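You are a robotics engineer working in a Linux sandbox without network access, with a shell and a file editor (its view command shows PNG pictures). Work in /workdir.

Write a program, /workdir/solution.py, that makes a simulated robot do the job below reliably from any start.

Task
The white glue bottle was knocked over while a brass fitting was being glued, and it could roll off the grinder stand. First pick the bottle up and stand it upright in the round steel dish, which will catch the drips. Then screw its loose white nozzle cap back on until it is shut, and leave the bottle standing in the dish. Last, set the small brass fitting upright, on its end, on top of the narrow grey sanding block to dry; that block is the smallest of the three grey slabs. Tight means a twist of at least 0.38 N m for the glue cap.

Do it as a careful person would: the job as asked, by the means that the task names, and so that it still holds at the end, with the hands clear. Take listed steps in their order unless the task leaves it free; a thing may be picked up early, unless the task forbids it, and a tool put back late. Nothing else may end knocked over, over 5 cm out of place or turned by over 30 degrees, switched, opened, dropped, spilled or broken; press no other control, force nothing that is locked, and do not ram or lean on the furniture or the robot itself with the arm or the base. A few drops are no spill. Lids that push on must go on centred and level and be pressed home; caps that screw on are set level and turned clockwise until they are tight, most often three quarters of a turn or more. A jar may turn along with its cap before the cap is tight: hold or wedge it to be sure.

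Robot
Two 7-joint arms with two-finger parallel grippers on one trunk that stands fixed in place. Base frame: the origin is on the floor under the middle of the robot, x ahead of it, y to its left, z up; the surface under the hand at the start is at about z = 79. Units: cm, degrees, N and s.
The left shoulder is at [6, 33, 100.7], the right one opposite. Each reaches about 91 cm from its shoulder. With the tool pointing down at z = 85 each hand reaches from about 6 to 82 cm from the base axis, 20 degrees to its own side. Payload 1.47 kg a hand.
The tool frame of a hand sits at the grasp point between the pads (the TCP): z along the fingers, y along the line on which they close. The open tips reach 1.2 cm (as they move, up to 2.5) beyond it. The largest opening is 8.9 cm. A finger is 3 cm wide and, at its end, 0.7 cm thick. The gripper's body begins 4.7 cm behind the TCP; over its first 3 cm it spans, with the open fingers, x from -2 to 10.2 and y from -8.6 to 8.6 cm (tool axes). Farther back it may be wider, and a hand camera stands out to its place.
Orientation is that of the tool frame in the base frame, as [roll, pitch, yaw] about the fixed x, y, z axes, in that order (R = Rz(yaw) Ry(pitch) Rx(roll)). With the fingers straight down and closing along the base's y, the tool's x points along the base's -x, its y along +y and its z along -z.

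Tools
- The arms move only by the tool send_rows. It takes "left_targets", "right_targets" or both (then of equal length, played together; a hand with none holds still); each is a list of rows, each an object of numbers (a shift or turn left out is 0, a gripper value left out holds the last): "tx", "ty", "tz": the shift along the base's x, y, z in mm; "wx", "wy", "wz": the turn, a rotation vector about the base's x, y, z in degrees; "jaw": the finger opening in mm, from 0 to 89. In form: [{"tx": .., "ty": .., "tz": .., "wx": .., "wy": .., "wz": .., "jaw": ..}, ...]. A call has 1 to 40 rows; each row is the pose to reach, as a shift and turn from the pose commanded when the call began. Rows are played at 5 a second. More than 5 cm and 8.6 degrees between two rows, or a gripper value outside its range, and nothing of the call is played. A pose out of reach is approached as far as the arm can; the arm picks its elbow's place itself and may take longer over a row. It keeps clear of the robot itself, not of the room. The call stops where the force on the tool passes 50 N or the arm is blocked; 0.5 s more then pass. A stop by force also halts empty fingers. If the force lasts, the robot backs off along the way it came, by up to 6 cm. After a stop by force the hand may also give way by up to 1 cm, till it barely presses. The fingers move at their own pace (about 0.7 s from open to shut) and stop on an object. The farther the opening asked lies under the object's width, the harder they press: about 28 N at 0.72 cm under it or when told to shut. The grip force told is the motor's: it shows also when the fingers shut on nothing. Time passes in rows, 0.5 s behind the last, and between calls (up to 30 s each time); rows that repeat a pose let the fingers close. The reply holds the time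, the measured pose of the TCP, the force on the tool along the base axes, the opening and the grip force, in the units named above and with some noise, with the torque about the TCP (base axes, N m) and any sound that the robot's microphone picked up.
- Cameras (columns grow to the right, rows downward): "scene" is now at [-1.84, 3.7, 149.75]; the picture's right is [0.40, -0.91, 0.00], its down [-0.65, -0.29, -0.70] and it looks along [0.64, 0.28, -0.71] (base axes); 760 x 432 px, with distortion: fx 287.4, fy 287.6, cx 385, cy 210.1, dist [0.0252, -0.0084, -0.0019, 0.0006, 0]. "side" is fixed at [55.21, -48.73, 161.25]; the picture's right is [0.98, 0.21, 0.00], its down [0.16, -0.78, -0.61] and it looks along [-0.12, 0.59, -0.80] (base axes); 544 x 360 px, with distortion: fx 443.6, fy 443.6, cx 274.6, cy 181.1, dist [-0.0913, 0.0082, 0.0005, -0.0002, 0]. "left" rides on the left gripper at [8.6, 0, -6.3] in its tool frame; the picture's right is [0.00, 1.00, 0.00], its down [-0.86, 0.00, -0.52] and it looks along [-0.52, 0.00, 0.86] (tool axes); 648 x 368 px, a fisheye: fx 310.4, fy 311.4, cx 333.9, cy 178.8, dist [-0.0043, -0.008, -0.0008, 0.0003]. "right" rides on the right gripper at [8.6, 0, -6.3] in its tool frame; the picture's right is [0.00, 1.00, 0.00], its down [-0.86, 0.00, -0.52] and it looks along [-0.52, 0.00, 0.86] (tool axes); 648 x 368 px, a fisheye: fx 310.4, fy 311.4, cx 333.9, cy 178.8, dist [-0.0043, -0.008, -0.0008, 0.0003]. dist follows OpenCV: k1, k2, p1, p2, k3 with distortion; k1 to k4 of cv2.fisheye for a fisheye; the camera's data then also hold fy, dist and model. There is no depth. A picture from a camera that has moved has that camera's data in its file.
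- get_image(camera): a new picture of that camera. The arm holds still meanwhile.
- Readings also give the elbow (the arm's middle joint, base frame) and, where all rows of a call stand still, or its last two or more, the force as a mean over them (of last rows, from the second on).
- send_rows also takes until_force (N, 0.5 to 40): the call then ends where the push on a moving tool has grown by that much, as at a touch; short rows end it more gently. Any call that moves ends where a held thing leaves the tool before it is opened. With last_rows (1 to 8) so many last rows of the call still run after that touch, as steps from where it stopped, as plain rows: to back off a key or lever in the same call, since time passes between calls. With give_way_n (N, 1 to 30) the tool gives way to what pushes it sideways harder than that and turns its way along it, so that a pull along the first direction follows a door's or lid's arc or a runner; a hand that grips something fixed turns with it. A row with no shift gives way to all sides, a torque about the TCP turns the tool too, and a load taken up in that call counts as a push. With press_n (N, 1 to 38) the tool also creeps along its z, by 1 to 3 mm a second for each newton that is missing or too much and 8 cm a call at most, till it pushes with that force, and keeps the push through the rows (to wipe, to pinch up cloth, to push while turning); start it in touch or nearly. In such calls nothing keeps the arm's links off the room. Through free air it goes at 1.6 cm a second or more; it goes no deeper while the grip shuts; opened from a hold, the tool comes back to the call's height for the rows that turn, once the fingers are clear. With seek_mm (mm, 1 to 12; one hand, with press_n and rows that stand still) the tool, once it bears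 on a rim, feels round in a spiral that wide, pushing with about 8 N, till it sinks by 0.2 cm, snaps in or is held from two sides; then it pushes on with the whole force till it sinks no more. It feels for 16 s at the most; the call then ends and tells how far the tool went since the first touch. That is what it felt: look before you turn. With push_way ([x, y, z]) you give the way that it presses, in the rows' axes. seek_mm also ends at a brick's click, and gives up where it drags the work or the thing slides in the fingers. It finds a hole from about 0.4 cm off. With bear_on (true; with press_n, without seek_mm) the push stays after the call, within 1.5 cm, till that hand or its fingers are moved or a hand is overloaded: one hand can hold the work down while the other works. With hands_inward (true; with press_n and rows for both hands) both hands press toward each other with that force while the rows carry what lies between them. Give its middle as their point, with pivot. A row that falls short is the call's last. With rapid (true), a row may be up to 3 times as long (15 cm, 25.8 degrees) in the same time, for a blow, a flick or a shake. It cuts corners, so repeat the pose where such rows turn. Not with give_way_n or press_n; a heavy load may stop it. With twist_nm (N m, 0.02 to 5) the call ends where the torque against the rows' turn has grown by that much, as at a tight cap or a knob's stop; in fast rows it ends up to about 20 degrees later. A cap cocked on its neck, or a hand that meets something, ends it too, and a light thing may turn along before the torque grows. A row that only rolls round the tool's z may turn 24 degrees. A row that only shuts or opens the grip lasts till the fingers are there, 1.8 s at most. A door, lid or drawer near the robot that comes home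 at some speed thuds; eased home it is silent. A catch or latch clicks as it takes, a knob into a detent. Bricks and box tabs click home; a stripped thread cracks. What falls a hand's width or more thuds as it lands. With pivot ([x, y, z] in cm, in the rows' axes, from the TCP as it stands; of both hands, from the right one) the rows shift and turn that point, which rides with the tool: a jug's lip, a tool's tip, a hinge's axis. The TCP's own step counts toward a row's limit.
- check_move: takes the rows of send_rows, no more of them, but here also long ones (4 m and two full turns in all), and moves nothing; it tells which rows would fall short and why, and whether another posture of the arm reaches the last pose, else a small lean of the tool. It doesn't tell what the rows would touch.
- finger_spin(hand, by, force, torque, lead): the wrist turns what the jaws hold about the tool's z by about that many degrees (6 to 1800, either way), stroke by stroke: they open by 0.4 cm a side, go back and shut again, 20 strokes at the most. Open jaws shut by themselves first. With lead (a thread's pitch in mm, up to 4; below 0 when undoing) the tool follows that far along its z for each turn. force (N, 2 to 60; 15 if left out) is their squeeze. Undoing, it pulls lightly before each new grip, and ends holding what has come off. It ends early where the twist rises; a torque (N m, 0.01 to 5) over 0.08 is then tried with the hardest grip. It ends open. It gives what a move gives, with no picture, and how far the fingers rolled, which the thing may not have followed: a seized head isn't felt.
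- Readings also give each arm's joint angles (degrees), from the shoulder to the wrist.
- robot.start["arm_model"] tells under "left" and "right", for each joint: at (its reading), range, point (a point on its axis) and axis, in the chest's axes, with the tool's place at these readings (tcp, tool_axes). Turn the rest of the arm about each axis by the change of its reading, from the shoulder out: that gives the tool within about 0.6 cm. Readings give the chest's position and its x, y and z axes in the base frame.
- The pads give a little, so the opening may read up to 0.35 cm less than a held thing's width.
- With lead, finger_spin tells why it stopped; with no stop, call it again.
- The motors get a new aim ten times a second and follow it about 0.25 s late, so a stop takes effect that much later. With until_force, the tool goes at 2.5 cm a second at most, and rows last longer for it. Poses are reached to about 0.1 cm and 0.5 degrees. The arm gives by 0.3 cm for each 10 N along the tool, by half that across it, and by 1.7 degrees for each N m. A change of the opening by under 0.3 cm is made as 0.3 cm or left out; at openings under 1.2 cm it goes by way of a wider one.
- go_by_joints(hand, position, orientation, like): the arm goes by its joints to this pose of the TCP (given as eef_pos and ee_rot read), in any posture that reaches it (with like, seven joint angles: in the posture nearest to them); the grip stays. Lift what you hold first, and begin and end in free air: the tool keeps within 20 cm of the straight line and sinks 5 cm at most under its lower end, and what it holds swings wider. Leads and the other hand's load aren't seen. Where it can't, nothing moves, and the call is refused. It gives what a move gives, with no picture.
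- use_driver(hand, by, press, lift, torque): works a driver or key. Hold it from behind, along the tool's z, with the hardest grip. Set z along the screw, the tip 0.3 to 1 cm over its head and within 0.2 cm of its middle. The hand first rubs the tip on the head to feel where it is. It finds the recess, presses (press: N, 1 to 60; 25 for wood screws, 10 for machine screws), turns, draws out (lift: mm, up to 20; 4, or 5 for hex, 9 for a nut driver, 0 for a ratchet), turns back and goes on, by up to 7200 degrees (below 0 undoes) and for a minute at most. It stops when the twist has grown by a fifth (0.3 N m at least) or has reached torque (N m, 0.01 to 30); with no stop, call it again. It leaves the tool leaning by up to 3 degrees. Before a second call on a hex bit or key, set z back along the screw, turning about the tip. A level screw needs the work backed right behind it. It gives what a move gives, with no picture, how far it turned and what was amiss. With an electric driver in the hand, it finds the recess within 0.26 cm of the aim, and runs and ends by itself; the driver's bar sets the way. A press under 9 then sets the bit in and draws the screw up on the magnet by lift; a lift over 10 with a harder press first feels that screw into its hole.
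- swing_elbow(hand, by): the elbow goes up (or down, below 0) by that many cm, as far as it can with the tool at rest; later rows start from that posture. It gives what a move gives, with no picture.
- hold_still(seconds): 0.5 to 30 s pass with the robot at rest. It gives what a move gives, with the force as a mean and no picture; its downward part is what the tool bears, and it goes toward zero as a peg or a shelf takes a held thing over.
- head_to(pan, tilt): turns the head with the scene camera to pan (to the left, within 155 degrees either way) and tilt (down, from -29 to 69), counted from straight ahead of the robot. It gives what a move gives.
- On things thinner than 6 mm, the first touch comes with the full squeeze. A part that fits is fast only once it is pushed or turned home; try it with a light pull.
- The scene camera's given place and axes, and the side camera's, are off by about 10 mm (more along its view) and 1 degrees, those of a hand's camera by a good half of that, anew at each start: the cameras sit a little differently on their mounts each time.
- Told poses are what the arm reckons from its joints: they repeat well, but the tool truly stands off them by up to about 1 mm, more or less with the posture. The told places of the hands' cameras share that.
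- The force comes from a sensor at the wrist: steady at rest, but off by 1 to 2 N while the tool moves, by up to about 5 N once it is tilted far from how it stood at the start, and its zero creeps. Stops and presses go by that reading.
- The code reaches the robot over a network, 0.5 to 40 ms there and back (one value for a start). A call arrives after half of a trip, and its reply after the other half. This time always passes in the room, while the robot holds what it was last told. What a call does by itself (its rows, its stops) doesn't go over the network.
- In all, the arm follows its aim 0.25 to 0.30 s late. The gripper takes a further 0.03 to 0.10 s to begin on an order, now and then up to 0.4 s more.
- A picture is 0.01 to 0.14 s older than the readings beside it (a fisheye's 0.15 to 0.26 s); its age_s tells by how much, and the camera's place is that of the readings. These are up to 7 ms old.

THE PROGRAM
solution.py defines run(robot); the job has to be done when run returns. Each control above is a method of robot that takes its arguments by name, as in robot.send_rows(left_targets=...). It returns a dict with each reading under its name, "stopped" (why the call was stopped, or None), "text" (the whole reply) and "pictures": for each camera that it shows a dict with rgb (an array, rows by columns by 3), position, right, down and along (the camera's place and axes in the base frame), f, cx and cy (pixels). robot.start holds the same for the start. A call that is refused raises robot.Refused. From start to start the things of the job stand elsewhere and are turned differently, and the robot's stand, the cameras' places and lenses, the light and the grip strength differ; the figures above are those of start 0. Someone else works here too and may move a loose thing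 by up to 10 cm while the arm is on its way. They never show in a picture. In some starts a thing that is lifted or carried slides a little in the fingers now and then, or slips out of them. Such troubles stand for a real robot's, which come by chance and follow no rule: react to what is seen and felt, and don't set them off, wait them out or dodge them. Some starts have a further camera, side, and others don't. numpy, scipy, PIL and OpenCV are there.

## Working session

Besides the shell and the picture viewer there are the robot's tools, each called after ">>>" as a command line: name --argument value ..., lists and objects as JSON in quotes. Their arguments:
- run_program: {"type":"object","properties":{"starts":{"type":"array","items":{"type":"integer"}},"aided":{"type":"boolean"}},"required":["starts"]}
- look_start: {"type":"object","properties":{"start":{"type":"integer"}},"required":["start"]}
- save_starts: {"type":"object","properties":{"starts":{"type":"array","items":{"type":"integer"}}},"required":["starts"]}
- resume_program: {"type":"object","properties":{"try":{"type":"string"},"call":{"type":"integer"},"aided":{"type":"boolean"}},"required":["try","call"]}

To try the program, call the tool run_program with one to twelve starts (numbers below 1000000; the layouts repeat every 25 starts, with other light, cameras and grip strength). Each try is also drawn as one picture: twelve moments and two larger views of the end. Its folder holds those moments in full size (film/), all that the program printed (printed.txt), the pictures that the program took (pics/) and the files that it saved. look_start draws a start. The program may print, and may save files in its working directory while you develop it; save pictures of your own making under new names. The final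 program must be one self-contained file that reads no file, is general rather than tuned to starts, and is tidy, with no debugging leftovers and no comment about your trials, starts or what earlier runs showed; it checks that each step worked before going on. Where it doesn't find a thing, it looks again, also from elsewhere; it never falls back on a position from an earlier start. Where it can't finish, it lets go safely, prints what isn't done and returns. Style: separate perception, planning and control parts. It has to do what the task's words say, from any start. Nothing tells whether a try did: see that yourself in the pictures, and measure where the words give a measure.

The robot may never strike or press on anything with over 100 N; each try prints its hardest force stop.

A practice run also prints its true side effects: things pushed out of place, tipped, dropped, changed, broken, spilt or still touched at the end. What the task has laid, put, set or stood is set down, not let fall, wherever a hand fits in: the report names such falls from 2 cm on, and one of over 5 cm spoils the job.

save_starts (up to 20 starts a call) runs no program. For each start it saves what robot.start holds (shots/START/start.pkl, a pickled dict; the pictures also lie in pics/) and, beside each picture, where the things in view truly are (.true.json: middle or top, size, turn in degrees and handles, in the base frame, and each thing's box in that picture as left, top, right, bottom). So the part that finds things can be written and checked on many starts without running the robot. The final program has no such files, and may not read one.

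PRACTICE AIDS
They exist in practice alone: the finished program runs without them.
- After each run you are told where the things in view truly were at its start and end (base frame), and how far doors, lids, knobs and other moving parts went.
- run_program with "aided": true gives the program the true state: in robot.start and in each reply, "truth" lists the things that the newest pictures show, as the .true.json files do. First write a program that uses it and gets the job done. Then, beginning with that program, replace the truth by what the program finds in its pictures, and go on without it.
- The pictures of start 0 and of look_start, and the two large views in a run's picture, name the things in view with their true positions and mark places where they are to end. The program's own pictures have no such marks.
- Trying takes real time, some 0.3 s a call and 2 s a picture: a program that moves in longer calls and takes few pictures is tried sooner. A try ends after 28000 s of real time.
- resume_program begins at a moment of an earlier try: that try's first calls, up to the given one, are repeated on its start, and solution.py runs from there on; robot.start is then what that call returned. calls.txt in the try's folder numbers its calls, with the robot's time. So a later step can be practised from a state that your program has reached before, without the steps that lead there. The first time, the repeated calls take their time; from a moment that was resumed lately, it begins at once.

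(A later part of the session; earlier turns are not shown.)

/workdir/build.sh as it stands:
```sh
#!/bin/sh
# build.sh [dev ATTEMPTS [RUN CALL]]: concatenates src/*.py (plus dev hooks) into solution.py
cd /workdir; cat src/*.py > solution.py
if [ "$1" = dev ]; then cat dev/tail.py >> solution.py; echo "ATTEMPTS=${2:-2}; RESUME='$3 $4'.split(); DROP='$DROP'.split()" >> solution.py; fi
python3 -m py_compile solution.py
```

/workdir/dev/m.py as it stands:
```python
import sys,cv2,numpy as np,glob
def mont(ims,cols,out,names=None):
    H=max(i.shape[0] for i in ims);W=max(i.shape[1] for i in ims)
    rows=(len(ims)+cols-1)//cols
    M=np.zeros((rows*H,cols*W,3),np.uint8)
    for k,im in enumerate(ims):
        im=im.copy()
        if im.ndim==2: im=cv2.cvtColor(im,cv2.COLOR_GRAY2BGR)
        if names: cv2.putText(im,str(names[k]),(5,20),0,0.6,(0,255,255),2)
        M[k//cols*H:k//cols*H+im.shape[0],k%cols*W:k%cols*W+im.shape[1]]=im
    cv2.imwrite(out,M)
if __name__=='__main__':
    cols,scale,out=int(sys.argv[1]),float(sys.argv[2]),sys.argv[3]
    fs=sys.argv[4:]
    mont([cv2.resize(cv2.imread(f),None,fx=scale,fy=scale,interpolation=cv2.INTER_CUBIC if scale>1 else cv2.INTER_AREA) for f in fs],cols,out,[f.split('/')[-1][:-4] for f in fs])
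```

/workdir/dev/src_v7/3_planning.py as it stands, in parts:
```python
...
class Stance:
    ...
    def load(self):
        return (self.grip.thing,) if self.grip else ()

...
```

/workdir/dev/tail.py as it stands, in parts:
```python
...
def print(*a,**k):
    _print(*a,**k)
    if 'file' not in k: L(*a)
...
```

```bash
cd /workdir; for r in 021_start17 035_start15 035_start4; do echo == $r; grep -n -B7 -A2 "not in the" runs/$r/log.txt | cut -c1-210; done; cat dev/common.py
```

```text
== 021_start17
35-284s c188 find glue cap right True [0.61, 0.61] err [ 0.04 -0.1   0.01] tilt 0.1/0 true [49.5, -5.9, 99.2]
36-284s c188 done: screw the cap on
37-284s c188 STEP stand_fitting
38-320s c197 travel left [49.9  6.  90.9] yaw-15 lean15 6s True [  19    4   14  127  -10   35 -155] off 7
39-321s c199 find brass fitting left True [0.77, 0.77] err [ 0.05  0.05 -0.  ] tilt 0.0/0 true [50.0, 6.0, 80.6]
40-328s c203 still brass fitting True [0.64, 0.44] err [ 0.05  0.05 -0.  ] tilt 0.0/0 true [50.0, 6.0, 80.6]
41-335s c207 stop stopped (left the held thing left the tool []
42:335s c207 setback: the brass fitting is not in the left hand
43-405s c279 survey 69s lock [73.   1.5 83.6] 0 ttle [49.5 -5.9 88.8] 0 dish [50.  -5.8 81.1] 0  cap [49.6 -5.9 99.1] 0 ting [ 66.6 -11.8  80.3] 90
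44-405s c279 STEP stand_fitting
== 035_start15
70-550s c365 STEP stand_fitting
71-593s c372 travel left [47.7  8.8 91.6] yaw40 lean24 6s True [ 22   3  17 125 -32  52 -81] off 3
72-594s c374 find brass fitting left True [0.72, 0.71] err [ 0.15  0.08 -0.01] tilt 0.0/0 true [47.9, 9.0, 80.6]
73-600s c378 still brass fitting True [0.63, 0.6] err [ 0.15  0.08 -0.01] tilt 0.0/0 true [47.9, 9.0, 80.6]
74-608s c382 travel left [34.3  8.9 86.6] yaw160 lean24 6s True [ 27   8   9 124   6  72  14] off 2
75-609s c384 grip brass fitting [0.9, 0.89, 0.88] [1.18 0.03 3.38] [-0.42  0.02 -0.91] 2.8 23.2 err [-0.1   0.06  0.04] tilt 1.2/1 true [34.1, 8.9, 84.6]
76-612s c386 stop stopped in ro the held thing left the tool [('left', [34.41, 8.91, 86.51], [0.5, 0.3, -0.1])]
77:612s c386 setback: the brass fitting is not in the left hand
78-663s c440 travel right [ 42.5   4.  115. ] yaw0 lean28 1s True [  37   -6   17  101  -22   69 -122] off 6
79-677s c458 survey 84s lock [67.9  1.7 83.7] 0 ttle [ 46.8 -10.3  88.8] 0 dish [ 46.7 -10.3  81.1] 0  cap [ 46.8 -10.3  99.2] 0 ting [36.4 12.3 80.3] 90
80-677s c458 STEP stand_fitting
81-722s c465 travel left [35.7 11.6 90.9] yaw-138 lean-48 7s True [ 18 -10  43 143 -46  65 130] off 2
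82-723s c467 find brass fitting left True [0.74, 0.66] err [ 0.13 -0.06  0.09] tilt 90.0/90 true [36.4, 12.3, 80.2]
83-729s c471 still brass fitting True [0.73, 0.72] err [ 0.13 -0.06  0.09] tilt 90.0/90 true [36.4, 12.3, 80.2]
84-732s c473 stop stopped in ro the held thing left the tool [('left', [35.68, 11.5, 86.89], [0.1, 0.3, 0.0])]
85:732s c473 setback: the brass fitting is not in the left hand
86-741s c478 not done: stand the brass fitting on the block
87-741s c478 end, real 1357
== 035_start4
61-547s c335 travel left [44.  11.  95.4] yaw-90 lean-20 5s True [ 32   4   6 114 -17  76 134] off 5
62-548s c337 find brass fitting left True [0.7, 0.69] err [ 0.01  0.04 -0.  ] tilt 0.0/0 true [44.3, 9.0, 80.6]
63-548s c337 AFTER move_on_table brass fitting err [ 0.01  0.04 -0.  ] tilt 0.0/0 true [44.3, 9.0, 80.6]
64-576s c341 travel left [44.4  9.1 90.9] yaw30 lean-15 7s True [  22    6    5  118   13   64 -130] off 4
65-577s c343 find brass fitting left True [0.81, 0.79] err [-0.03  0.13 -0.  ] tilt 0.0/0 true [44.3, 9.0, 80.6]
66-583s c347 still brass fitting True [0.63, 0.62] err [-0.03  0.13 -0.  ] tilt 0.0/0 true [44.3, 9.0, 80.6]
67-590s c350 stop stopped (left the held thing left the tool []
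68:590s c350 setback: the brass fitting is not in the left hand
69-657s c420 survey 39s lock [78.1  6.6 83.6] 0 ttle [55.  -4.5 88.9] 0 dish [55.6 -4.6 81.1] 0  cap [55.  -4.4 99.2] 0 ting [52.9  9.4 80.6] 0
70-657s c420 STEP stand_fitting
import sys,glob,pickle,time,os,json
sys.path.insert(0,'/workdir/dev')
from m import mont
exec(''.join(open(f).read() for f in sorted(glob.glob('/workdir/src/*.py'))))
np.set_printoptions(precision=2,suppress=True,linewidth=200)
def rpy(a): return Rotation.from_euler('xyz',a,degrees=True).as_matrix()
def survey(run,cal=True):
    S=pickle.load(open(f'/workdir/runs/{run}/survey.pkl','rb')); V=[]; T={}
    for h,pic,st in S:
        V.append(View(h,pic,Pose(st[h+'_eef_pos'],rpy(st[h+'_ee_rot'])),st[h+'_width'],np.zeros(6),np.array([[0,0,0,1.]])))
        T.update({t['name']:t for t in st['truth']})
    f=f'/workdir/runs/{run}/cal.pkl'
    if not os.path.exists(f):
        t=time.time(); M={h:calibrate([v for v in V if v.hand==h]) for h in SIDE}; t1=time.time()
        H=measure_relief(V); print(run,M,t1-t,time.time()-t1); pickle.dump((M,H),open(f,'wb'))
    M,H=pickle.load(open(f,'rb'))
    for v in V: v.remount(M[v.hand])
    return V,H,T
def hm(H,k=3):
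    im=cv2.applyColorMap(np.clip((np.nan_to_num(H)-78)*7,0,255).astype(np.uint8),cv2.COLORMAP_TURBO); im[np.isnan(H)]=0
    return cv2.resize(im[::-1,::-1],None,fx=k,fy=k,interpolation=0)
RUNS=['011_start19','011_start8','011_start2','011_start21']
N={BOTTLE:'wood glue bottle',CAP:'glue cap',FITTING:'brass fitting',DISH:'steel parts dish',BLOCK:'grey sanding block'}
def overlay(s,P,v,size=300,zoom=1.25):
    c=P(s.middle); u=v.project(c); half=int(310*zoom*max(s.radius,s.height/2)/length(v.pose.p-c))+4; k=size/(2*half)
    M=np.array([[k,0,size/2-k*u[0]],[0,k,size/2-k*u[1]]]); src=v.rgb[...,::-1].copy(); src[...,0][v.clear==0]=150
    im=cv2.warpAffine(src,M,(size,size),flags=cv2.INTER_CUBIC)
    p,d=s.outline(P.inverse()(v.pose.p),0.1*s.radius+0.1)
    for q in v.project(P(p)): cv2.circle(im,tuple(np.rint(M@[*q,1]).astype(int).tolist()),1,(0,0,255),-1)
    return im
def desc(st):
    sw=swing(-Z,st.tool.axis); c=np.r_[0,0,0,sw[:2],bearing((rotation(-sw)@st.tool.R@TOOL_DOWN)[:,0])]; return f"{st.hand[0]} p{st.tool.p.round(1)} yaw{c[5]:.0f} lean{np.hypot(c[3],c[4])*-np.sign(st.tool.R[2,0]):.0f} q{st.joints.round().astype(int)}"
def planner(r):
    st=pickle.load(open(f'runs/{r}/survey.pkl','rb'))[0][2]; arms={h:Arm(st,h) for h in SIDE}
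    P,H=pickle.load(open(f'runs/{r}/scene.pkl','rb')); S=Scene(); S.set_relief(H+0.3); S.poses={t:Pose(*P[t.name]) for t in N}
    return Planner(arms,S),S
def load_view(f,mounts=None):
    h,pic,st,mount,oa,poses=pickle.load(open(f,'rb'))
    if mounts is not None: mount=mounts[h]
    v=View(h,pic,Pose(st[h+'_eef_pos'],rpy(st[h+'_ee_rot'])),st[h+'_width'],np.zeros(6) if mount is None else mount,oa)
    v.st=st; v.poses={t:Pose(*poses[t.name]) for t in N if t.name in poses}; v.truth={t['name']:t for t in st.get('truth') or []}
    return v
def run_survey(run,c):
    """views of the survey that ended at call c, cached relief"""
    d=f'/workdir/runs/{run}/'; M,P,H=pickle.load(open(d+f'scene{c:03d}.pkl','rb'))
    prev=max([0]+[int(f[-7:-4]) for f in glob.glob(d+'scene???.pkl') if int(f[-7:-4])<c])
    fs=[f for f in sorted(glob.glob(d+'v???.pkl')) if prev<int(f[-7:-4])<=c]
    V=[load_view(f,M) for f in fs]; V=[v for v in V if v.st[v.hand+'_width']<1]
    f=d+f'relief{c:03d}.pkl'
    if not os.path.exists(f): pickle.dump(measure_relief(V),open(f,'wb'))
    T={}
    for v in V: T.update(v.truth)
    return V,pickle.load(open(f,'rb')),T
class _Robot:
    class Refused(Exception): pass
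def job_at(run,c):
    st=pickle.load(open(f'/workdir/runs/{run}/state{c:03d}.pkl','rb')); r=_Robot(); r.start=st['readings']; j=Job(r); j.mounts=st['mounts']; j.scene.table=st.get('table',j.scene.table)
    j.scene.set_relief(st['relief']+0.3); j.scene.poses={t:Pose(*st['poses'][t.name]) for t in N if t.name in st['poses']}
    return j
def worst(pl,A,ignore=()):
    d=pl.scene.distance(A[...,:3],ignore)-A[...,3]; i=np.unravel_index(d.argmin(),d.shape); return f"{d.min():.1f} index{[int(k) for k in i]} at{A[i]}"
def draw(pl,stances,k=7):
    """top view of relief, things and arms"""
    S=pl.scene; im=cv2.resize(hm(S.relief+0.3,1),None,fx=k/2,fy=k/2,interpolation=0); im=np.pad(im,((0,25*k),(0,0),(0,0)))
    px=lambda p:(int((BENCH.xy[-1,-1][1]-p[1])*k),int((BENCH.xy[-1,-1][0]-p[0])*k))
    for t,p in S.poses.items():
        for q in p(t.shape.surface): cv2.circle(im,px(q),1,(255,255,255),-1)
    for st in stances:
        for s in sorted(pl.spheres(st).tolist(),key=lambda s:s[2]):
            c=cv2.applyColorMap(np.uint8([[np.clip((s[2]-s[3]-78)*7,0,255)]]),cv2.COLORMAP_TURBO)[0,0].tolist(); cv2.circle(im,px(s),int(s[3]*k),c,1)
    return im[15*k:,10*k:-10*k]
def png_view(f,opening,mount=np.zeros(6)):
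    j=json.load(open(f[:-4]+'.json')); j['rgb']=cv2.imread(f)[...,::-1]
    cam=Pose(j['position'],Rotation.from_matrix(np.array([j[k] for k in('right','down','along')]).T).as_matrix())
    c=Pose([8.6,0,-6.3],Rotation.from_matrix(np.array([[0,1,0],[-.86,0,-.52],[-.52,0,.86]]).T).as_matrix())
    return View(f[:-4].split('_')[-1],j,cam@c.inverse(),opening,mount,np.array([[0,0,0,1.]]))
def png_scene(run,first,earlier=None):
    """planner for the survey made of 20 pictures from index `first` of a clean run (cached)"""
    fs=[f for f in sorted(glob.glob(f'/workdir/runs/{run}/pics/*.png')) if '/000' not in f]; c=f'/workdir/dev/cache_{run}_{first}.pkl'
    if not os.path.exists(c):
        V=[png_view(f,0) for f in fs[:20]]; M={h:calibrate([v for v in V if v.hand==h]) for h in SIDE}
        V=[png_view(f,0,M[f[:-4].split('_')[-1]]) for f in fs[first:first+20]]; S=Scene(); S.poses=dict(earlier or {}); S.survey(V)
        pickle.dump((M,S.relief,S.table,{t.name:(p.p,p.R) for t,p in S.poses.items()}),open(c,'wb'))
    M,H,T,P=pickle.load(open(c,'rb')); S=Scene(); S.set_relief(H+0.3); S.table=T; S.poses={t:Pose(*P[t.name]) for t in N if t.name in P}
    st=pickle.load(open('/workdir/shots/2/start.pkl','rb'))
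    return Planner({h:Arm(st,h) for h in SIDE},S)
```

```bash
cd /workdir; cat > /tmp/t.py <<'E'
import pickle,glob,sys
exec(open('dev/common.py').read())
for r in ('021_start17','035_start15','035_start4'):
    last=None; print(r)
    for f in sorted(glob.glob(f'runs/{r}/v*.pkl'),key=lambda s:int(s.split('/v')[-1][:-4])):
        st=pickle.load(open(f,'rb'))[2]
        for t in st.get('truth') or []:
            if t['name']=='brass fitting':
                k={a:b for a,b in t.items() if a not in('box','boxes','name','size')}
                if str(k.get('centre'))!=last: print(' ',f[-8:-4],str(k)[:330]); last=str(k.get('centre'))
E
python3 /tmp/t.py 2>&1 | head -50
```

```text
021_start17
  v011 {'centre': [50.0, 6.0, 80.6], 'yaw': -90.0, 'tilt': 0, 'foot_top_z': [79.0, 82.2]}
  v215 {'centre': [66.4, -11.6, 80.2], 'yaw': 152.0, 'tilt': 90, 'foot_top_z': [78.5, 82.0]}
035_start15
  v011 {'centre': [45.0, 6.0, 80.6], 'yaw': -90.0, 'tilt': 0, 'foot_top_z': [79.0, 82.2]}
  v267 {'centre': [47.9, 9.0, 84.6], 'yaw': -80.0, 'tilt': 0, 'foot_top_z': [83.0, 86.2]}
  v272 {'centre': [47.9, 8.9, 84.7], 'yaw': -80.0, 'tilt': 6, 'foot_top_z': [82.9, 86.5]}
  v281 {'centre': [47.9, 9.0, 80.6], 'yaw': -80.0, 'tilt': 0, 'foot_top_z': [79.0, 82.2]}
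  v384 {'centre': [34.1, 8.9, 84.6], 'yaw': 40.0, 'tilt': 1, 'foot_top_z': [83.0, 86.3]}
  v396 {'centre': [36.4, 12.3, 80.2], 'yaw': -48.0, 'tilt': 90, 'foot_top_z': [78.5, 82.0]}
035_start4
  v012 {'centre': [55.0, 11.0, 80.6], 'yaw': -90.0, 'tilt': 0, 'foot_top_z': [79.0, 82.2]}
  v214 {'centre': [55.2, 19.3, 84.6], 'yaw': -63.0, 'tilt': 2, 'foot_top_z': [83.0, 86.3]}
  v224 {'centre': [55.0, 19.0, 80.6], 'yaw': -63.0, 'tilt': 0, 'foot_top_z': [79.0, 82.2]}
  v327 {'centre': [44.1, 9.0, 84.5], 'yaw': 90.0, 'tilt': 2, 'foot_top_z': [82.9, 86.2]}
  v337 {'centre': [44.3, 9.0, 80.6], 'yaw': 90.0, 'tilt': 0, 'foot_top_z': [79.0, 82.2]}
  v358 {'centre': [52.8, 9.4, 80.6], 'yaw': -132.0, 'tilt': 0, 'foot_top_z': [79.0, 82.2]}
  v440 {'centre': [75.6, 4.8, 91.2], 'yaw': -121.0, 'tilt': 1, 'foot_top_z': [89.6, 92.9]}
  v447 {'centre': [75.8, 4.9, 87.6], 'yaw': -121.0, 'tilt': 0, 'foot_top_z': [86.0, 89.2]}
```

```bash
cd /workdir; cat src/2c_scene.py; sed -n 95,191p src/2b_find.py
```

```text
class Scene:
    """What is known of the bench: the poses of the things, and the relief of everything else."""

    FIELD_HEIGHT = 50

    def __init__(self):
        self.poses = {}
        self.table = np.zeros(BENCH.shape, bool)   # cells that are well within the table top
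        self.set_relief(np.where(BENCH.xy[..., 0] < 56, TABLE_Z + 22, TABLE_Z + 34))   # until the bench is seen

    def set_relief(self, relief):
        self.relief = np.where(relief > TABLE_Z + 1.3, relief - 0.3, 0)
        solid = self.relief[..., None] >= TABLE_Z + np.arange(0, self.FIELD_HEIGHT, BENCH.step)
        self.field = np.full(solid.shape, self.FIELD_HEIGHT, np.float32)
        if solid.any():
            self.field[:] = ndimage.distance_transform_edt(~solid) * BENCH.step

    def distance_to_things(self, points, ignore=()):
        distance = np.full(points.shape[:-1], float(self.FIELD_HEIGHT))
        for thing, pose in self.poses.items():
            if thing not in ignore:
                distance = np.minimum(distance, thing.shape.distance(pose.inverse()(points)))
        return distance

    def distance(self, points, ignore=()):
        """How far points lie from everything on the table but the things in `ignore` (below 0: inside)."""
        cells = (points - [*BENCH.low, TABLE_Z]) / BENCH.step
        distance = ndimage.map_coordinates(self.field, np.moveaxis(cells, -1, 0), order=1, mode="nearest")
        distance = np.minimum(distance, points[..., 2] - self.relief[BENCH.cells(points)])
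        return np.minimum(distance, self.distance_to_things(points, ignore))

    def distance_to_supports(self, points):
        """How far points lie from the table and the block."""
        others = [thing for thing in self.poses if thing is not BLOCK]
        return np.minimum(points[..., 2] - TABLE_Z, self.distance_to_things(points, others))

    def hides(self, thing, points, eye, other_arm, distance=None):
        """Which points of the thing something else, or the other arm, hides from the eye."""
        sight = points + np.geomspace(0.03, 0.95, 36)[:, None, None] * (eye - points)
        return np.minimum((distance or self.distance)(sight, (thing,)), sphere_distance(sight, other_arm)).min(0) < 0

    def hider(self, thing, distance=None):
        return lambda view, points: self.hides(thing, points, view.pose.p, view.other_arm, distance)

    def dish_floor(self):
        return self.poses[DISH](DISH_FLOOR * Z)

    def block_top(self):
        return self.poses[BLOCK](BLOCK.shape.height * Z)

    def neck(self):
        """The pose of a cap that sits on the bottle's neck."""
        return self.poses[BOTTLE] @ Pose(BOTTLE.shape.height * Z)

    def supports(self, thing, grid):
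        """The heights at which the thing may rest, each with the cells where it may."""
        free = self.relief[BENCH.cells(grid.xy)] < TABLE_Z + thing.shape.height + 4
        if thing in (CAP, FITTING) and BOTTLE in self.poses:
            free &= BOTTLE.shape.distance(self.poses[BOTTLE].inverse()(grid.points(TABLE_Z + 3.6))) > 0
        in_dish = thing is not DISH and DISH in self.poses and length(grid.xy - self.dish_floor()[:2]) < 5.0
        yield TABLE_Z, free & np.logical_not(in_dish)
        if np.any(in_dish):
            yield self.dish_floor()[2], free & in_dish
        elif thing is BOTTLE:
            yield TABLE_Z + DISH_FLOOR, free & (self.relief[BENCH.cells(grid.xy)] > TABLE_Z + 14)
        if thing is FITTING and BLOCK in self.poses:
            top = self.block_top()[2]
            yield top, BLOCK.shape.distance(self.poses[BLOCK].inverse()(grid.points(top))) < 0.1

    def sightings(self, thing, views, grid, hidden, relief=None):
        for support, allowed in self.supports(thing, grid):
            if allowed.any():
                yield from search_round(thing, views, grid, support, allowed, hidden, relief)
        if thing is CAP and BOTTLE in self.poses and self.poses[BOTTLE].tilt < 10:
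            yield fit_outline(CAP.shape, self.neck(), views, (0.3, 0.3, 0.3, 0, 0, 0), hidden)
        if thing is DISH and BOTTLE in self.poses and self.poses[BOTTLE].tilt < 10:
            yield fit_resting(DISH, Pose([*self.poses[BOTTLE].p[:2], TABLE_Z]), views, hidden)

    def survey(self, views):
        """Find all things anew, and take the rest of the relief as fixed."""
        relief, earlier, self.poses = measure_relief(views), self.poses, {}
        level = ndimage.binary_opening(np.abs(relief - TABLE_Z) < 0.7)
        self.table = ndimage.binary_erosion(ndimage.binary_closing(level, iterations=10), iterations=7)
        for thing in (BLOCK, BOTTLE, DISH, CAP, FITTING):
            self.relief, hidden = tidied(relief), self.hider(thing, self.distance_to_things)
            found = (search_block(views, relief, hidden) if thing is BLOCK else
                     self.sightings(thing, views, WORK_AREA, hidden, self.relief if thing is BOTTLE else None))
            pose = best_of([*found, *(refits(thing, earlier[thing], views, hidden) if thing in earlier else ())])
            if pose:
                self.poses[thing] = pose
                relief = without(relief, pose(thing.shape.surface))
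        self.set_relief(tidied(relief))

    def is_still_there(self, thing, view):
        pose = best_of(refits(thing, self.poses[thing], [view], self.hider(thing)), least=0.4)
        return pose is not None and thing.is_near(pose, self.poses[thing])

    def find_again(self, thing, view):
        """Update the thing's pose from a new view, also if it was moved. Tells whether it was seen."""
        last, hidden = self.poses[thing], self.hider(thing)
        pose = best_of(refits(thing, last, [view], hidden), least=0.55)
        if pose is None and thing is not BLOCK:
            around = Grid(thing.centre(last)[:2] - 20, thing.centre(last)[:2] + 20, 0.25)
            pose = best_of(self.sightings(thing, [view], around, hidden))
        if pose:
            self.poses[thing] = pose
        return pose is not None

    def bottle_stands_in_dish(self):
        if BOTTLE not in self.poses or DISH not in self.poses:
            return False
        return self.poses[BOTTLE].tilt < 5 and length(self.poses[BOTTLE].p - self.dish_floor()) < 1.7

    def cap_is_on_neck(self):
        return CAP in self.poses and BOTTLE in self.poses and length(self.poses[CAP].p - self.neck().p) < 1.0

    def fitting_stands_on_block(self):
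        if FITTING not in self.poses or BLOCK not in self.poses:
            return False
        on_top = self.poses[BLOCK].inverse()(self.poses[FITTING].p) - BLOCK.shape.height * Z
        return self.poses[FITTING].tilt < 10 and (np.abs(on_top) < [8.0, 2.7, 1.2]).all()


    if thing.colour:
        cue = tones @ np.array(thing.colour, np.float32)
    else:
        cue = cv2.morphologyEx(tones[..., 2], cv2.MORPH_GRADIENT, np.ones((3, 3))).clip(0, 0.8)
    return cue - np.median(cue[view.clear > 0])


def brass_share(pose, view):
    """How much of the fitting's body, at this pose, falls on brass in the picture."""
    points = pose(0.3 * FITTING.shape.middle + 0.7 * FITTING.shape.surface)
    return np.mean(sample(colour_cue(FITTING, view), view.project(points)[None]) > FITTING.contrast)


def fit_held(thing, tool, pose, views, hidden):
    """Sightings of a thing that was at `pose` in the fingers and may since have turned or slid, most likely down."""
    turn, down = min(14, 60 / thing.shape.height), -tool.R[2] * (X + Z)
    slides = [x * X + z * Z for x, z in itertools.product((0, -0.7, 0.7), repeat=2)]
    slides += [drop * down for drop in (1.4, 2.0, 2.6) if thing is not CAP]   # a cap would have fallen out by then
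    for slide, tip in itertools.product(slides, (0, -turn, turn)):
        guess = tool @ pose.turned(tip * Y, 1.5 * Z).shifted(slide)
        sighting = fit_outline(thing.shape, guess, views, (0.3, 0.08, 0.3, 1, turn / 3, 1), hidden, tool.R)
        if thing is FITTING:
            sighting.merit *= np.interp(brass_share(sighting.pose, views[0]), (0.5, 0.8), (0, 1.2))
        fitted = tool.inverse() @ sighting.pose
        shift = tool.R @ (thing.centre(fitted) - thing.centre(pose))
        change = length(shift) + angle_between(fitted.axis, pose.axis) / turn
        yield Sighting(fitted, sighting.merit - 0.04 * change - 0.1 * length([*shift[:2], max(shift[2], 0)]))


def top_view(thing, views, grid, z):
    """How strongly each cell at height `z` looks like the thing, in nearly all views that see it."""
    points = grid.points(z)
    layers = [np.where(view.sees(points), sample(colour_cue(thing, view), view.project(points)), np.inf)
              for view in views]
    count = np.isfinite(layers).sum(0)
    lowest = np.take_along_axis(np.sort(layers, 0), (count // 4)[None], 0)[0]
    return np.where(count > 0, lowest, 0).astype(np.float32)


def contrast_map(picture, step, section):
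    """How far the cells under `section` stand out from those round it, on its weaker sides."""
    gap = ndimage.distance_transform_edt(~ndimage.binary_fill_holes(section)) * step
    rows, columns = np.indices(section.shape) - len(section) // 2
    sector = np.floor(np.arctan2(rows, columns) / (2 * np.pi) * 6) % 6
    contrasts = []
    for k in range(6):
        inside, around = (mask & (sector == k) for mask in (section, (gap > 0.5) & (gap < 1.5)))
        contrasts.append(cv2.filter2D(picture, -1, inside / max(inside.sum(), 1) - around / around.sum()))
    return np.sort(contrasts, 0)[:4].mean(0)


def propose(thing, rest, picture, grid, allowed):
    """The cells and yaws at which a top view looks most like the thing at this rest, with their contrasts."""
    tilt, level = rest
    half = grid.step * np.ceil((max(thing.shape.radius, thing.shape.height / 2) * 1.15 + 1.5) / grid.step)
    patch = Grid((-half, -half), (half, half), grid.step).points(level)
    yaws = np.arange(0, 360, 10 if half > 6 else 30) if tilt or thing is BLOCK else [0]
    sections = [thing.shape.distance(thing.resting(tilt, yaw, np.zeros(3)).inverse()(patch)) < 0.05 for yaw in yaws]
    contrast = np.array([contrast_map(picture, grid.step, section) for section in sections])
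    best = np.where(allowed, contrast.max(0), 0)
    peaks = np.argwhere((best == ndimage.maximum_filter(best, int(half / grid.step))) & (best > 0.5 * thing.contrast))
    peaks = sorted(map(tuple, peaks), key=lambda cell: -best[cell])[:4]
    return [(cell, yaws[contrast[(..., *cell)].argmax()], best[cell]) for cell in peaks]


def search_round(thing, views, grid, support, allowed, hidden, relief=None):
    """Sightings of a round thing, in any of its rests, on a support at the given height.
    A relief that still holds the thing helps to make it stand out."""
    for tilt, level in thing.rests:
        picture = top_view(thing, views, grid, support + level)
        if relief is not None:
            picture += np.float32(thing.contrast) * (relief[BENCH.cells(grid.xy)] > support + level)
        for cell, yaw, contrast in propose(thing, (tilt, level), picture, grid, allowed):
            for turn in (0, 180) if tilt else (0,):
                guess = thing.resting(tilt, yaw + turn, np.r_[grid.xy[cell], support])
                sighting = fit_resting(thing, guess, views, hidden)
                if thing is FITTING and not tilt:
                    sighting.merit *= 1.3 if bore_shows(sighting.pose, views) else 0.5
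                yield Sighting(sighting.pose, sighting.merit * min(1, contrast / thing.contrast))


def search_block(views, relief, hidden):
    """Sightings of the block, as a grey plateau of its size in the relief."""
    height = ndimage.median_filter(np.nan_to_num(relief, nan=TABLE_Z), 3)
    raised = (height > TABLE_Z + BLOCK.shape.height - 1) & (height < TABLE_Z + 3 * BLOCK.shape.height)
    picture = top_view(BLOCK, views, BENCH, height) - np.float32(0.3) * ~raised
    underside = ndimage.median_filter(height, 9) - BLOCK.shape.height - 0.4
    for cell, yaw, _ in propose(BLOCK, BLOCK.rests[0], picture, BENCH, raised):
        yield fit_resting(BLOCK, BLOCK.resting(0, yaw, np.r_[BENCH.xy[cell], underside[cell]]), views, hidden)


def best_of(sightings, least=0.5):
    """The pose of the best sighting, or None if even that is doubtful."""
    best = max(sightings, key=lambda sighting: sighting.merit, default=None)
    return best.pose if best and best.merit >= least else None
```

```bash
cd /workdir; for r in 024_start461 036_start230104; do echo == $r; cat runs/$r/printed.txt; ls runs/$r/pics | grep png | tail -n +38 | sed 's/.png//;s/_left/l/;s/_right/r/' | tr '\n' ' '; echo; awk '$1>=190' runs/$r/calls.txt | awk '{printf "%s:%s:%s ", $1,$2,substr($4,1,2)}' | cut -c1-2600; echo; done
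```

```text
== 024_start461
done: stand the glue bottle in the dish
cap tightened to 0.46 N m
done: screw the cap on
setback: the brass fitting is not in the left hand
setback: the left hand did not get through its move: stopped in row 6 (left hand): the force on the tool changed by as much as was asked; the commanded pose now lies on the row's line, as far along as the tool got
done: stand the brass fitting on the block
249l 254l 257l 263l 267l 281l 284l 287l 290l 293l 297l 300l 303l 306l 310l 319r 322r 325r 328r 331r 334r 337r 340r 344r 348r 359l 363l 374l 377l 400l 404l 407l 410l 413l 416l 419l 422l 425l 429l 436r 439r 442r 445r 448r 451r 454r 457r 460r 464r 471r 475r 483r 487r 495r 
190:284.2:se 191:285.0:se 192:285.8:se 193:286.6:se 194:287.3:se 195:288.1:se 196:288.9:se 197:289.6:se 198:290.4:se 199:291.4:se 200:294.0:se 201:294.9:se 202:297.3:se 203:298.3:ho 204:298.3:ge 205:299.6:ho 206:299.6:ge 207:316.6:go 208:317.9:go 209:319.4:go 210:320.8:go 211:321.9:se 212:323.4:go 213:324.8:go 214:326.3:go 215:327.9:go 216:329.6:go 217:330.6:ho 218:330.6:ge 219:334.2:go 220:335.8:go 221:336.9:ho 222:336.9:ge 223:341.2:go 224:342.2:ho 225:342.2:ge 226:352.4:go 227:354.2:go 228:355.8:se 229:356.8:ho 230:356.8:ge 231:357.8:se 232:362.1:se 233:363.1:ho 234:363.1:ge 235:364.5:se 236:366.3:se 237:367.3:se 238:369.9:se 239:372.3:go 240:374.5:go 241:375.9:go 242:377.4:go 243:378.4:se 244:380.3:go 245:381.3:go 246:382.3:ho 247:382.3:ge 248:383.3:go 249:384.3:ho 250:384.3:ge 251:386.1:go 252:387.1:ho 253:387.1:ge 254:388.1:go 255:389.1:ho 256:389.2:ge 257:390.5:go 258:391.5:ho 259:391.5:ge 260:393.3:go 261:394.4:ho 262:394.4:ge 263:396.1:go 264:397.1:ho 265:397.2:ge 266:398.1:go 267:399.1:ho 268:399.1:ge 269:402.1:go 270:403.1:ho 271:403.1:ge 272:405.0:go 273:406.8:go 274:407.8:ho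 275:407.8:ge 276:409.8:go 277:411.6:go 278:413.5:go 279:414.6:se 280:416.5:go 281:417.5:go 282:418.5:ho 283:418.5:ge 284:420.3:go 285:421.3:ho 286:421.3:ge 287:422.3:go 288:423.3:ho 289:423.3:ge 290:424.3:go 291:425.3:ho 292:425.3:ge 293:427.4:go 294:428.4:ho 295:428.4:ge 296:429.4:go 297:430.4:ho 298:430.4:ge 299:431.4:go 300:432.4:ho 301:432.4:ge 302:433.3:go 303:434.3:ho 304:434.3:ge 305:436.5:go 306:437.5:ho 307:437.5:ge 308:439.4:go 309:441.2:go 310:442.2:ho 311:442.2:ge 312:474.5:go 313:476.8:go 314:478.0:se 315:480.3:go 316:482.3:go 317:484.2:go 318:486.1:go 319:487.3:go 320:488.3:ho 321:488.3:ge 322:489.2:se 323:493.6:se 324:494.6:ho 325:494.6:ge 326:496.1:se 327:498.4:se 328:502.1:go 329:504.6:go 330:506.8:go 331:508.1:go 332:509.1:go 333:510.8:go 334:511.8:ho 335:511.8:ge 336:515.6:go 337:516.7:ho 338:516.7:ge 339:520.6:se 340:522.3:se 341:528.2:go 342:529.8:go 343:530.8:go 344:533.0:go 345:534.7:go 346:535.4:se 347:537.1:se 348:538.4:se 349:539.4:se 350:542.0:se 351:543.5:go 352:545.4:go 353:547.4:go 354:549.3:go 355:551.3:go 356:552.6:se 357:553.7:go 358:554.9:go 359:555.9:ho 360:555.9:ge 361:557.0:go 362:558.0:ho 363:558.0:ge 364:559.0:go 365:560.0:ho 366:560.0:ge 367:561.8:go 368:562.8:ho 369:562.8:ge 370:564.3:go 371:565.3:ho 372:565.3:ge 373:566.3:go 374:567.3:ho 375:567.3:ge 376:569.1:go 377:570.1:ho 378:570.1:ge 379:571.0:go 380:572.0:ho 381:572.0:ge 382:575.0:go 383:576.0:ho 384:576.0:ge 385:577.9:go 386:579.7:go 387:580.7:ho 388:580.7:ge 389:583.1:go 

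== 036_start230104
done: stand the glue bottle in the dish
cap tightened to 0.52 N m
done: screw the cap on
setback: the brass fitting is not in the left hand
setback: the brass fitting is not in the left hand
done: stand the brass fitting on the block
233l 238l 241l 248l 252l 267l 270l 273l 276l 280l 283l 286l 289l 292l 296l 305r 308r 311r 314r 317r 320r 323r 327r 330r 334r 343l 347l 360l 363l 366l 369l 372l 375l 378l 381l 385l 389l 395r 398r 401r 404r 407r 410r 414r 417r 420r 424r 434l 438l 446l 454l 
190:286.3:ge 191:287.5:ho 192:287.5:ge 193:299.3:go 194:301.2:go 195:302.6:go 196:304.6:go 197:305.8:go 198:307.3:go 199:309.4:go 200:310.5:go 201:311.5:ho 202:311.6:ge 203:312.4:se 204:316.8:se 205:317.8:ho 206:317.8:ge 207:321.3:se 208:322.3:ho 209:322.3:ge 210:330.8:go 211:333.0:go 212:335.2:go 213:336.6:go 214:337.7:ho 215:337.7:ge 216:338.5:se 217:342.9:se 218:343.9:ho 219:343.9:ge 220:345.2:se 221:347.6:se 222:349.2:go 223:350.9:go 224:352.1:se 225:353.9:go 226:355.8:go 227:357.6:go 228:359.5:go 229:360.4:se 230:362.2:go 231:363.3:go 232:364.3:ho 233:364.3:ge 234:366.0:go 235:367.1:ho 236:367.1:ge 237:368.2:go 238:369.2:ho 239:369.2:ge 240:370.4:go 241:371.4:ho 242:371.4:ge 243:373.5:go 244:374.5:ho 245:374.5:ge 246:375.7:go 247:376.7:ho 248:376.7:ge 249:377.6:go 250:378.7:ho 251:378.7:ge 252:379.8:go 253:380.8:ho 254:380.8:ge 255:382.9:go 256:384.0:ho 257:384.0:ge 258:385.8:go 259:387.6:go 260:388.6:ho 261:388.7:ge 262:390.5:go 263:392.4:go 264:394.2:go 265:395.6:se 266:397.3:go 267:398.3:go 268:399.3:ho 269:399.4:ge 270:400.3:go 271:401.3:ho 272:401.3:ge 273:402.3:go 274:403.3:ho 275:403.3:ge 276:405.1:go 277:406.1:ho 278:406.1:ge 279:408.2:go 280:409.2:ho 281:409.2:ge 282:410.2:go 283:411.2:ho 284:411.2:ge 285:412.3:go 286:413.3:ho 287:413.3:ge 288:414.2:go 289:415.2:ho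 290:415.2:ge 291:417.4:go 292:418.4:ho 293:418.4:ge 294:420.3:go 295:422.0:go 296:423.1:ho 297:423.1:ge 298:455.3:go 299:457.7:go 300:458.8:se 301:460.6:go 302:462.3:go 303:464.0:go 304:465.0:ho 305:465.0:ge 306:465.9:se 307:470.2:se 308:471.2:ho 309:471.2:ge 310:472.6:se 311:474.4:se 312:475.3:se 313:477.9:se 314:479.6:go 315:481.3:go 316:483.0:go 317:483.9:se 318:484.9:go 319:486.1:go 320:487.1:ho 321:487.1:ge 322:488.8:go 323:489.8:ho 324:489.8:ge 325:490.9:go 326:492.0:ho 327:492.0:ge 328:492.9:go 329:493.9:ho 330:494.0:ge 331:495.2:go 332:496.3:ho 333:496.3:ge 334:498.0:go 335:499.0:ho 336:499.1:ge 337:500.1:go 338:501.1:ho 339:501.1:ge 340:502.0:go 341:503.1:ho 342:503.1:ge 343:505.2:go 344:506.3:ho 345:506.3:ge 346:508.1:go 347:509.9:go 348:510.9:ho 349:510.9:ge 350:513.2:go 351:515.5:go 352:517.4:go 353:518.4:go 354:519.4:ho 355:519.4:ge 356:520.4:go 357:521.4:ho 358:521.4:ge 359:522.5:go 360:523.5:ho 361:523.6:ge 362:525.3:go 363:526.4:ho 364:526.4:ge 365:527.8:go 366:528.8:ho 367:528.8:ge 368:530.6:go 369:531.6:ho 370:531.7:ge 371:532.6:go 372:533.6:ho 373:533.6:ge 374:534.5:go 375:535.6:ho 376:535.6:ge 377:537.9:go 378:538.9:ho 379:538.9:ge 380:540.8:go 381:542.7:go 382:543.7:ho 383:543.8:ge 384:575.6:go 385:577.4:go 386:579.3:go 387:580.4:se 388:583.0:go 389:584.7:go 
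```

```bash
cd /workdir; cat > dev/probe.py <<'E'
def run(robot):
    s = robot.start
    print(s.get("stopped"), [(h, s[h + "_eef_pos"], s[h + "_ee_rot"], s[h + "_width"]) for h in ("left", "right")])
    for k in range(2):
        for cam in ("scene", "left"):
            r = robot.get_image(camera=cam)
            print(k, cam, [(t["centre"], t["yaw"], t["tilt"]) for t in r.get("truth", []) if t["name"] == "brass fitting"])
        robot.hold_still(seconds=1.5)
E
cp dev/probe.py solution.py
```

```text
(no output)
```

>>> resume_program --try "039_start46903" --call 209 --aided true

```text
start 46903: the program ran to its end; ended at 362 s after 6 calls; force stops 0; side effects: brass nipple tipped; brass nipple was dropped, not set down; picture: runs/040_start46903/film.png
truly, at the start (base frame, cm): wood glue bottle middle [34.3, 15.1, 82.6], turned -90.0 degrees; steel parts dish middle [46.8, -6.0, 81.1], turned -14.0 degrees; brass fitting middle [45.0, 11.0, 80.6], turned -90.0 degrees; grey sanding block middle [68.1, 6.7, 84.0], turned -145.0 degrees; eye shield middle [57.0, -13.4, 106.1], turned to 0.0 degrees (shut 100.0, open 0.0); tool rest middle [48.6, -13.5, 88.0], slid to 0.0 (shut 0.0, open 2.2); tool rest clamp knob middle [47.7, -17.1, 87.1], turned to 180.0 degrees (shut 0.0, open 180.0); fittings box middle [55.2, 21.6, 89.0], turned -57.0 degrees; grinding wheel middle [59.2, -13.7, 89.7], turned to 0.0 degrees (shut 0.0, open 360.0); glue cap middle [35.0, -5.0, 81.1], turned -90.0 degrees; belt roller middle [32.9, -35.3, 87.9], turned to 0.0 degrees (shut 0.0, open 360.0); grinder switch middle [50.7, -24.5, 82.1], turned to -14.0 degrees (shut -14.0, open 14.0); clear fittings pack middle [61.1, 21.1, 86.8], turned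 -57.0 degrees; concrete paver middle [52.4, 38.7, 81.5], turned -57.0 degrees; grey lapping stone middle [58.5, 42.7, 85.5], turned -31.0 degrees
truly, at the end (base frame, cm): wood glue bottle middle [46.3, -5.9, 88.7], turned 141.0 degrees; steel parts dish middle [46.8, -6.0, 81.1], turned -14.0 degrees; brass fitting middle [46.5, 12.8, 80.2], turned 131.0 degrees; grey sanding block middle [68.1, 6.7, 84.0], turned -145.0 degrees; fittings box middle [55.2, 21.6, 89.0], turned -57.0 degrees; glue cap middle [46.3, -5.9, 99.2], turned -3.0 degrees; clear fittings pack middle [61.1, 21.1, 86.8], turned -57.0 degrees; tool rest middle [48.6, -13.5, 88.0], slid to 0.0 (shut 0.0, open 2.2); wide pine packer middle [68.2, 6.8, 80.5], turned -145.0 degrees; grinding wheel middle [59.2, -13.7, 89.7], turned to 0.0 degrees (shut 0.0, open 360.0); belt roller middle [32.9, -35.3, 87.9], turned to 0.0 degrees (shut 0.0, open 360.0); tool rest clamp knob middle [47.7, -17.1, 87.1], turned to 180.0 degrees (shut 0.0, open 180.0); orange rag middle [72.4, -5.2, 83.1], its own corners [[63.6, -0.3, 79.5], [62.3, -9.6, 79.2], [83.5, -13.3, 80.3], [82.2, 7.6, 81.0]], 49% lying open; eye shield middle [57.0, -13.4, 106.1], turned to 0.0 degrees (shut 100.0, open 0.0); concrete paver middle [52.4, 38.7, 81.5], turned -57.0 degrees; grinder switch middle [50.7, -24.5, 82.1], turned to -14.0 degrees (shut -14.0, open 14.0)
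truly, parts that move: eye shield turns from 100 (shut) to 0 (open) degrees: 0 at the start, 0 to 0 on the way, 0 at the end; tool rest slides from 0 (shut) to 22 (open) mm: 0 at the start, 0 to 0 on the way, 0 at the end; tool rest clamp knob turns from 0 (shut) to 180 (open) degrees: 180 at the start, 180 to 180 on the way, 180 at the end; grinding wheel turns from 0 (shut) to 360 (open) degrees: 0 at the start, 0 to 0 on the way, 0 at the end; belt roller turns from 0 (shut) to 360 (open) degrees: 0 at the start, 0 to 0 on the way, 0 at the end; grinder switch turns from -14 (shut) to 14 (open) degrees: -14 at the start, -14 to -14 on the way, -14 at the end
stopped (left hand): the held thing left the tool; the commanded pose is now the measured one [('left', [47.19, 9.26, 89.42], [166.7, -3.5, -129.8], 1.36), ('right', [22.34, -36.88, 111.52], [-178.7, -0.2, 121.2], 8.4)]
0 scene [([46.5, 12.8, 80.2], 130.0, 92)]
0 left [([46.5, 12.8, 80.2], 132.0, 89)]
1 scene [([46.5, 12.8, 80.2], 131.0, 90)]
1 left [([46.5, 12.8, 80.2], 131.0, 90)]
```

>>> resume_program --try "039_start68107" --call 208 --aided true

```text
start 68107: the program ran to its end; ended at 368 s after 6 calls; force stops 0; side effects: brass nipple tipped; brass nipple was dropped, not set down; picture: runs/041_start68107/film.png
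truly, at the start (base frame, cm): wood glue bottle middle [39.3, 15.1, 82.6], turned -90.0 degrees; steel parts dish middle [52.9, -2.9, 81.1], turned -78.0 degrees; brass fitting middle [50.0, 11.0, 80.6], turned -90.0 degrees; grey sanding block middle [73.2, 6.6, 84.0], turned -145.0 degrees; eye shield middle [62.0, -13.4, 106.1], turned to 0.0 degrees (shut 100.0, open 0.0); tool rest middle [53.6, -13.5, 88.0], slid to 0.0 (shut 0.0, open 2.2); tool rest clamp knob middle [52.7, -17.1, 87.1], turned to 180.0 degrees (shut 0.0, open 180.0); glue cap middle [40.0, -5.0, 81.1], turned -90.0 degrees; grinding wheel middle [64.2, -13.7, 89.7], turned to 0.0 degrees (shut 0.0, open 360.0); grinder switch middle [55.7, -24.5, 82.1], turned to -14.0 degrees (shut -14.0, open 14.0); fittings box middle [60.2, 21.6, 89.0], turned -57.0 degrees; belt roller middle [37.9, -35.3, 87.9], turned to 0.0 degrees (shut 0.0, open 360.0); concrete paver middle [57.4, 38.7, 81.5], turned -57.0 degrees; clear fittings pack middle [66.1, 21.1, 86.8], turned -57.0 degrees; grey lapping stone middle [63.5, 42.7, 85.5], turned -31.0 degrees; orange rag middle [77.4, -5.2, 83.1], its own corners [[68.6, -0.3, 79.5], [67.3, -9.6, 79.2], [88.5, -13.3, 80.3], [87.2, 7.5, 81.0]], 49% lying open
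truly, at the end (base frame, cm): wood glue bottle middle [53.0, -3.2, 88.7], turned 141.0 degrees; steel parts dish middle [52.9, -2.9, 81.1], turned -78.0 degrees; brass fitting middle [53.8, 10.8, 80.2], turned -171.0 degrees; grey sanding block middle [73.2, 6.6, 84.0], turned -145.0 degrees; glue cap middle [53.0, -3.2, 99.2], turned 39.0 degrees; fittings box middle [60.2, 21.6, 89.0], turned -57.0 degrees; clear fittings pack middle [66.1, 21.1, 86.8], turned -57.0 degrees; wide pine packer middle [73.2, 6.8, 80.5], turned -145.0 degrees; tool rest middle [53.6, -13.5, 88.0], slid to 0.0 (shut 0.0, open 2.2); grinding wheel middle [64.2, -13.7, 89.7], turned to 0.0 degrees (shut 0.0, open 360.0); tool rest clamp knob middle [52.7, -17.1, 87.1], turned to 180.0 degrees (shut 0.0, open 180.0); eye shield middle [62.0, -13.4, 106.1], turned to 0.0 degrees (shut 100.0, open 0.0); orange rag middle [77.4, -5.2, 83.1], its own corners [[68.6, -0.3, 79.5], [67.3, -9.6, 79.2], [88.5, -13.3, 80.3], [87.2, 7.5, 81.0]], 49% lying open; belt roller middle [37.9, -35.3, 87.9], turned to 0.0 degrees (shut 0.0, open 360.0); concrete paver middle [57.4, 38.7, 81.5], turned -57.0 degrees; grinder switch middle [55.7, -24.5, 82.1], turned to -14.0 degrees (shut -14.0, open 14.0)
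truly, parts that move: eye shield turns from 100 (shut) to 0 (open) degrees: 0 at the start, 0 to 0 on the way, 0 at the end; tool rest slides from 0 (shut) to 22 (open) mm: 0 at the start, 0 to 0 on the way, 0 at the end; tool rest clamp knob turns from 0 (shut) to 180 (open) degrees: 180 at the start, 180 to 180 on the way, 180 at the end; grinding wheel turns from 0 (shut) to 360 (open) degrees: 0 at the start, 0 to 0 on the way, 0 at the end; grinder switch turns from -14 (shut) to 14 (open) degrees: -14 at the start, -14 to -14 on the way, -14 at the end; belt roller turns from 0 (shut) to 360 (open) degrees: 0 at the start, 0 to 0 on the way, 0 at the end
stopped (left hand): the held thing left the tool; the commanded pose is now the measured one [('left', [54.26, 8.52, 90.8], [171.9, 10.6, -149.4], 1.36), ('right', [22.36, -36.74, 111.54], [-178.6, -0.2, 121.3], 8.28)]
0 scene [([53.8, 10.8, 80.2], -171.0, 90)]
0 left [([53.8, 10.8, 80.2], -171.0, 90)]
1 scene [([53.8, 10.8, 80.2], -171.0, 90)]
1 left [([53.8, 10.8, 80.2], -171.0, 90)]
```

```bash
cd /workdir; cat > /tmp/t.py <<'E'
import json,numpy as np
for r,ns in (('039_start46903',['333_left']),('039_start68107',['332_left','339_left','361_left']),('024_start461',['249_left','254_left','257_left','263_left','267_left','359_left','363_left','374_left','377_left','471_right','475_right','483_right']),('036_start230104',['248_left','252_left','343_left','347_left','434_left','438_left','446_left'])):
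    for n in ns:
        j=json.load(open(f'runs/{r}/pics/{n}.json'))
        b=lambda v:round(np.degrees(np.arctan2(v[1],v[0])))
        print(r,n,np.round(j['position'],1),'right',b(j['right']),'down',b(np.cross([0,0,-1],j['right'])))
E
python3 /tmp/t.py; R=runs/024_start461/pics; S=runs/036_start230104/pics; python3 dev/m.py 4 0.5 /tmp/b.png $R/263_left.png $R/267_left.png $R/359_left.png $R/363_left.png $R/374_left.png $R/471_right.png $R/475_right.png $R/483_right.png $S/252_left.png $S/343_left.png $S/347_left.png $S/434_left.png $S/438_left.png $S/446_left.png
```

```text
039_start46903 333_left [46.6 12.9 92.6] right -48 down -138
039_start68107 332_left [44.4  5.6 84.2] right 119 down 29
039_start68107 339_left [38.6 -0.4 88.2] right 150 down 60
039_start68107 361_left [44.7  9.6 92.6] right -139 down 131
024_start461 249_left [47.2 -1.9 91.2] right 135 down 45
024_start461 254_left [ 35.1   6.  105.6] right 90 down 0
024_start461 257_left [ 55.   -4.2 110.9] right -180 down 90
024_start461 263_left [ 60.8  -2.1 100.4] right -105 down 165
024_start461 267_left [60.7 -2.  91.3] right -105 down 165
024_start461 359_left [51.   8.4 93.1] right 30 down -60
024_start461 363_left [51.   8.4 84.1] right 30 down -60
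024_start461 374_left [64.8 -2.4 94.7] right 102 down 12
024_start461 377_left [67.4 -2.9 92.7] right 114 down 24
024_start461 471_right [51.3  8.4 93.1] right 30 down -60
024_start461 475_right [51.4  8.6 84.1] right 30 down -60
024_start461 483_right [65.  -2.4 94.7] right 102 down 12
036_start230104 248_left [45.5 23.4 99.2] right 15 down -75
036_start230104 252_left [45.6 23.2 90.2] right 15 down -75
036_start230104 343_left [56.6  5.5 99.2] right -105 down 165
036_start230104 347_left [56.6  5.4 90.2] right -105 down 165
036_start230104 434_left [57.   5.2 99.2] right -105 down 165
036_start230104 438_left [56.8  5.3 90.2] right -105 down 165
036_start230104 446_left [ 81.3   1.8 100.9] right -117 down 153
```

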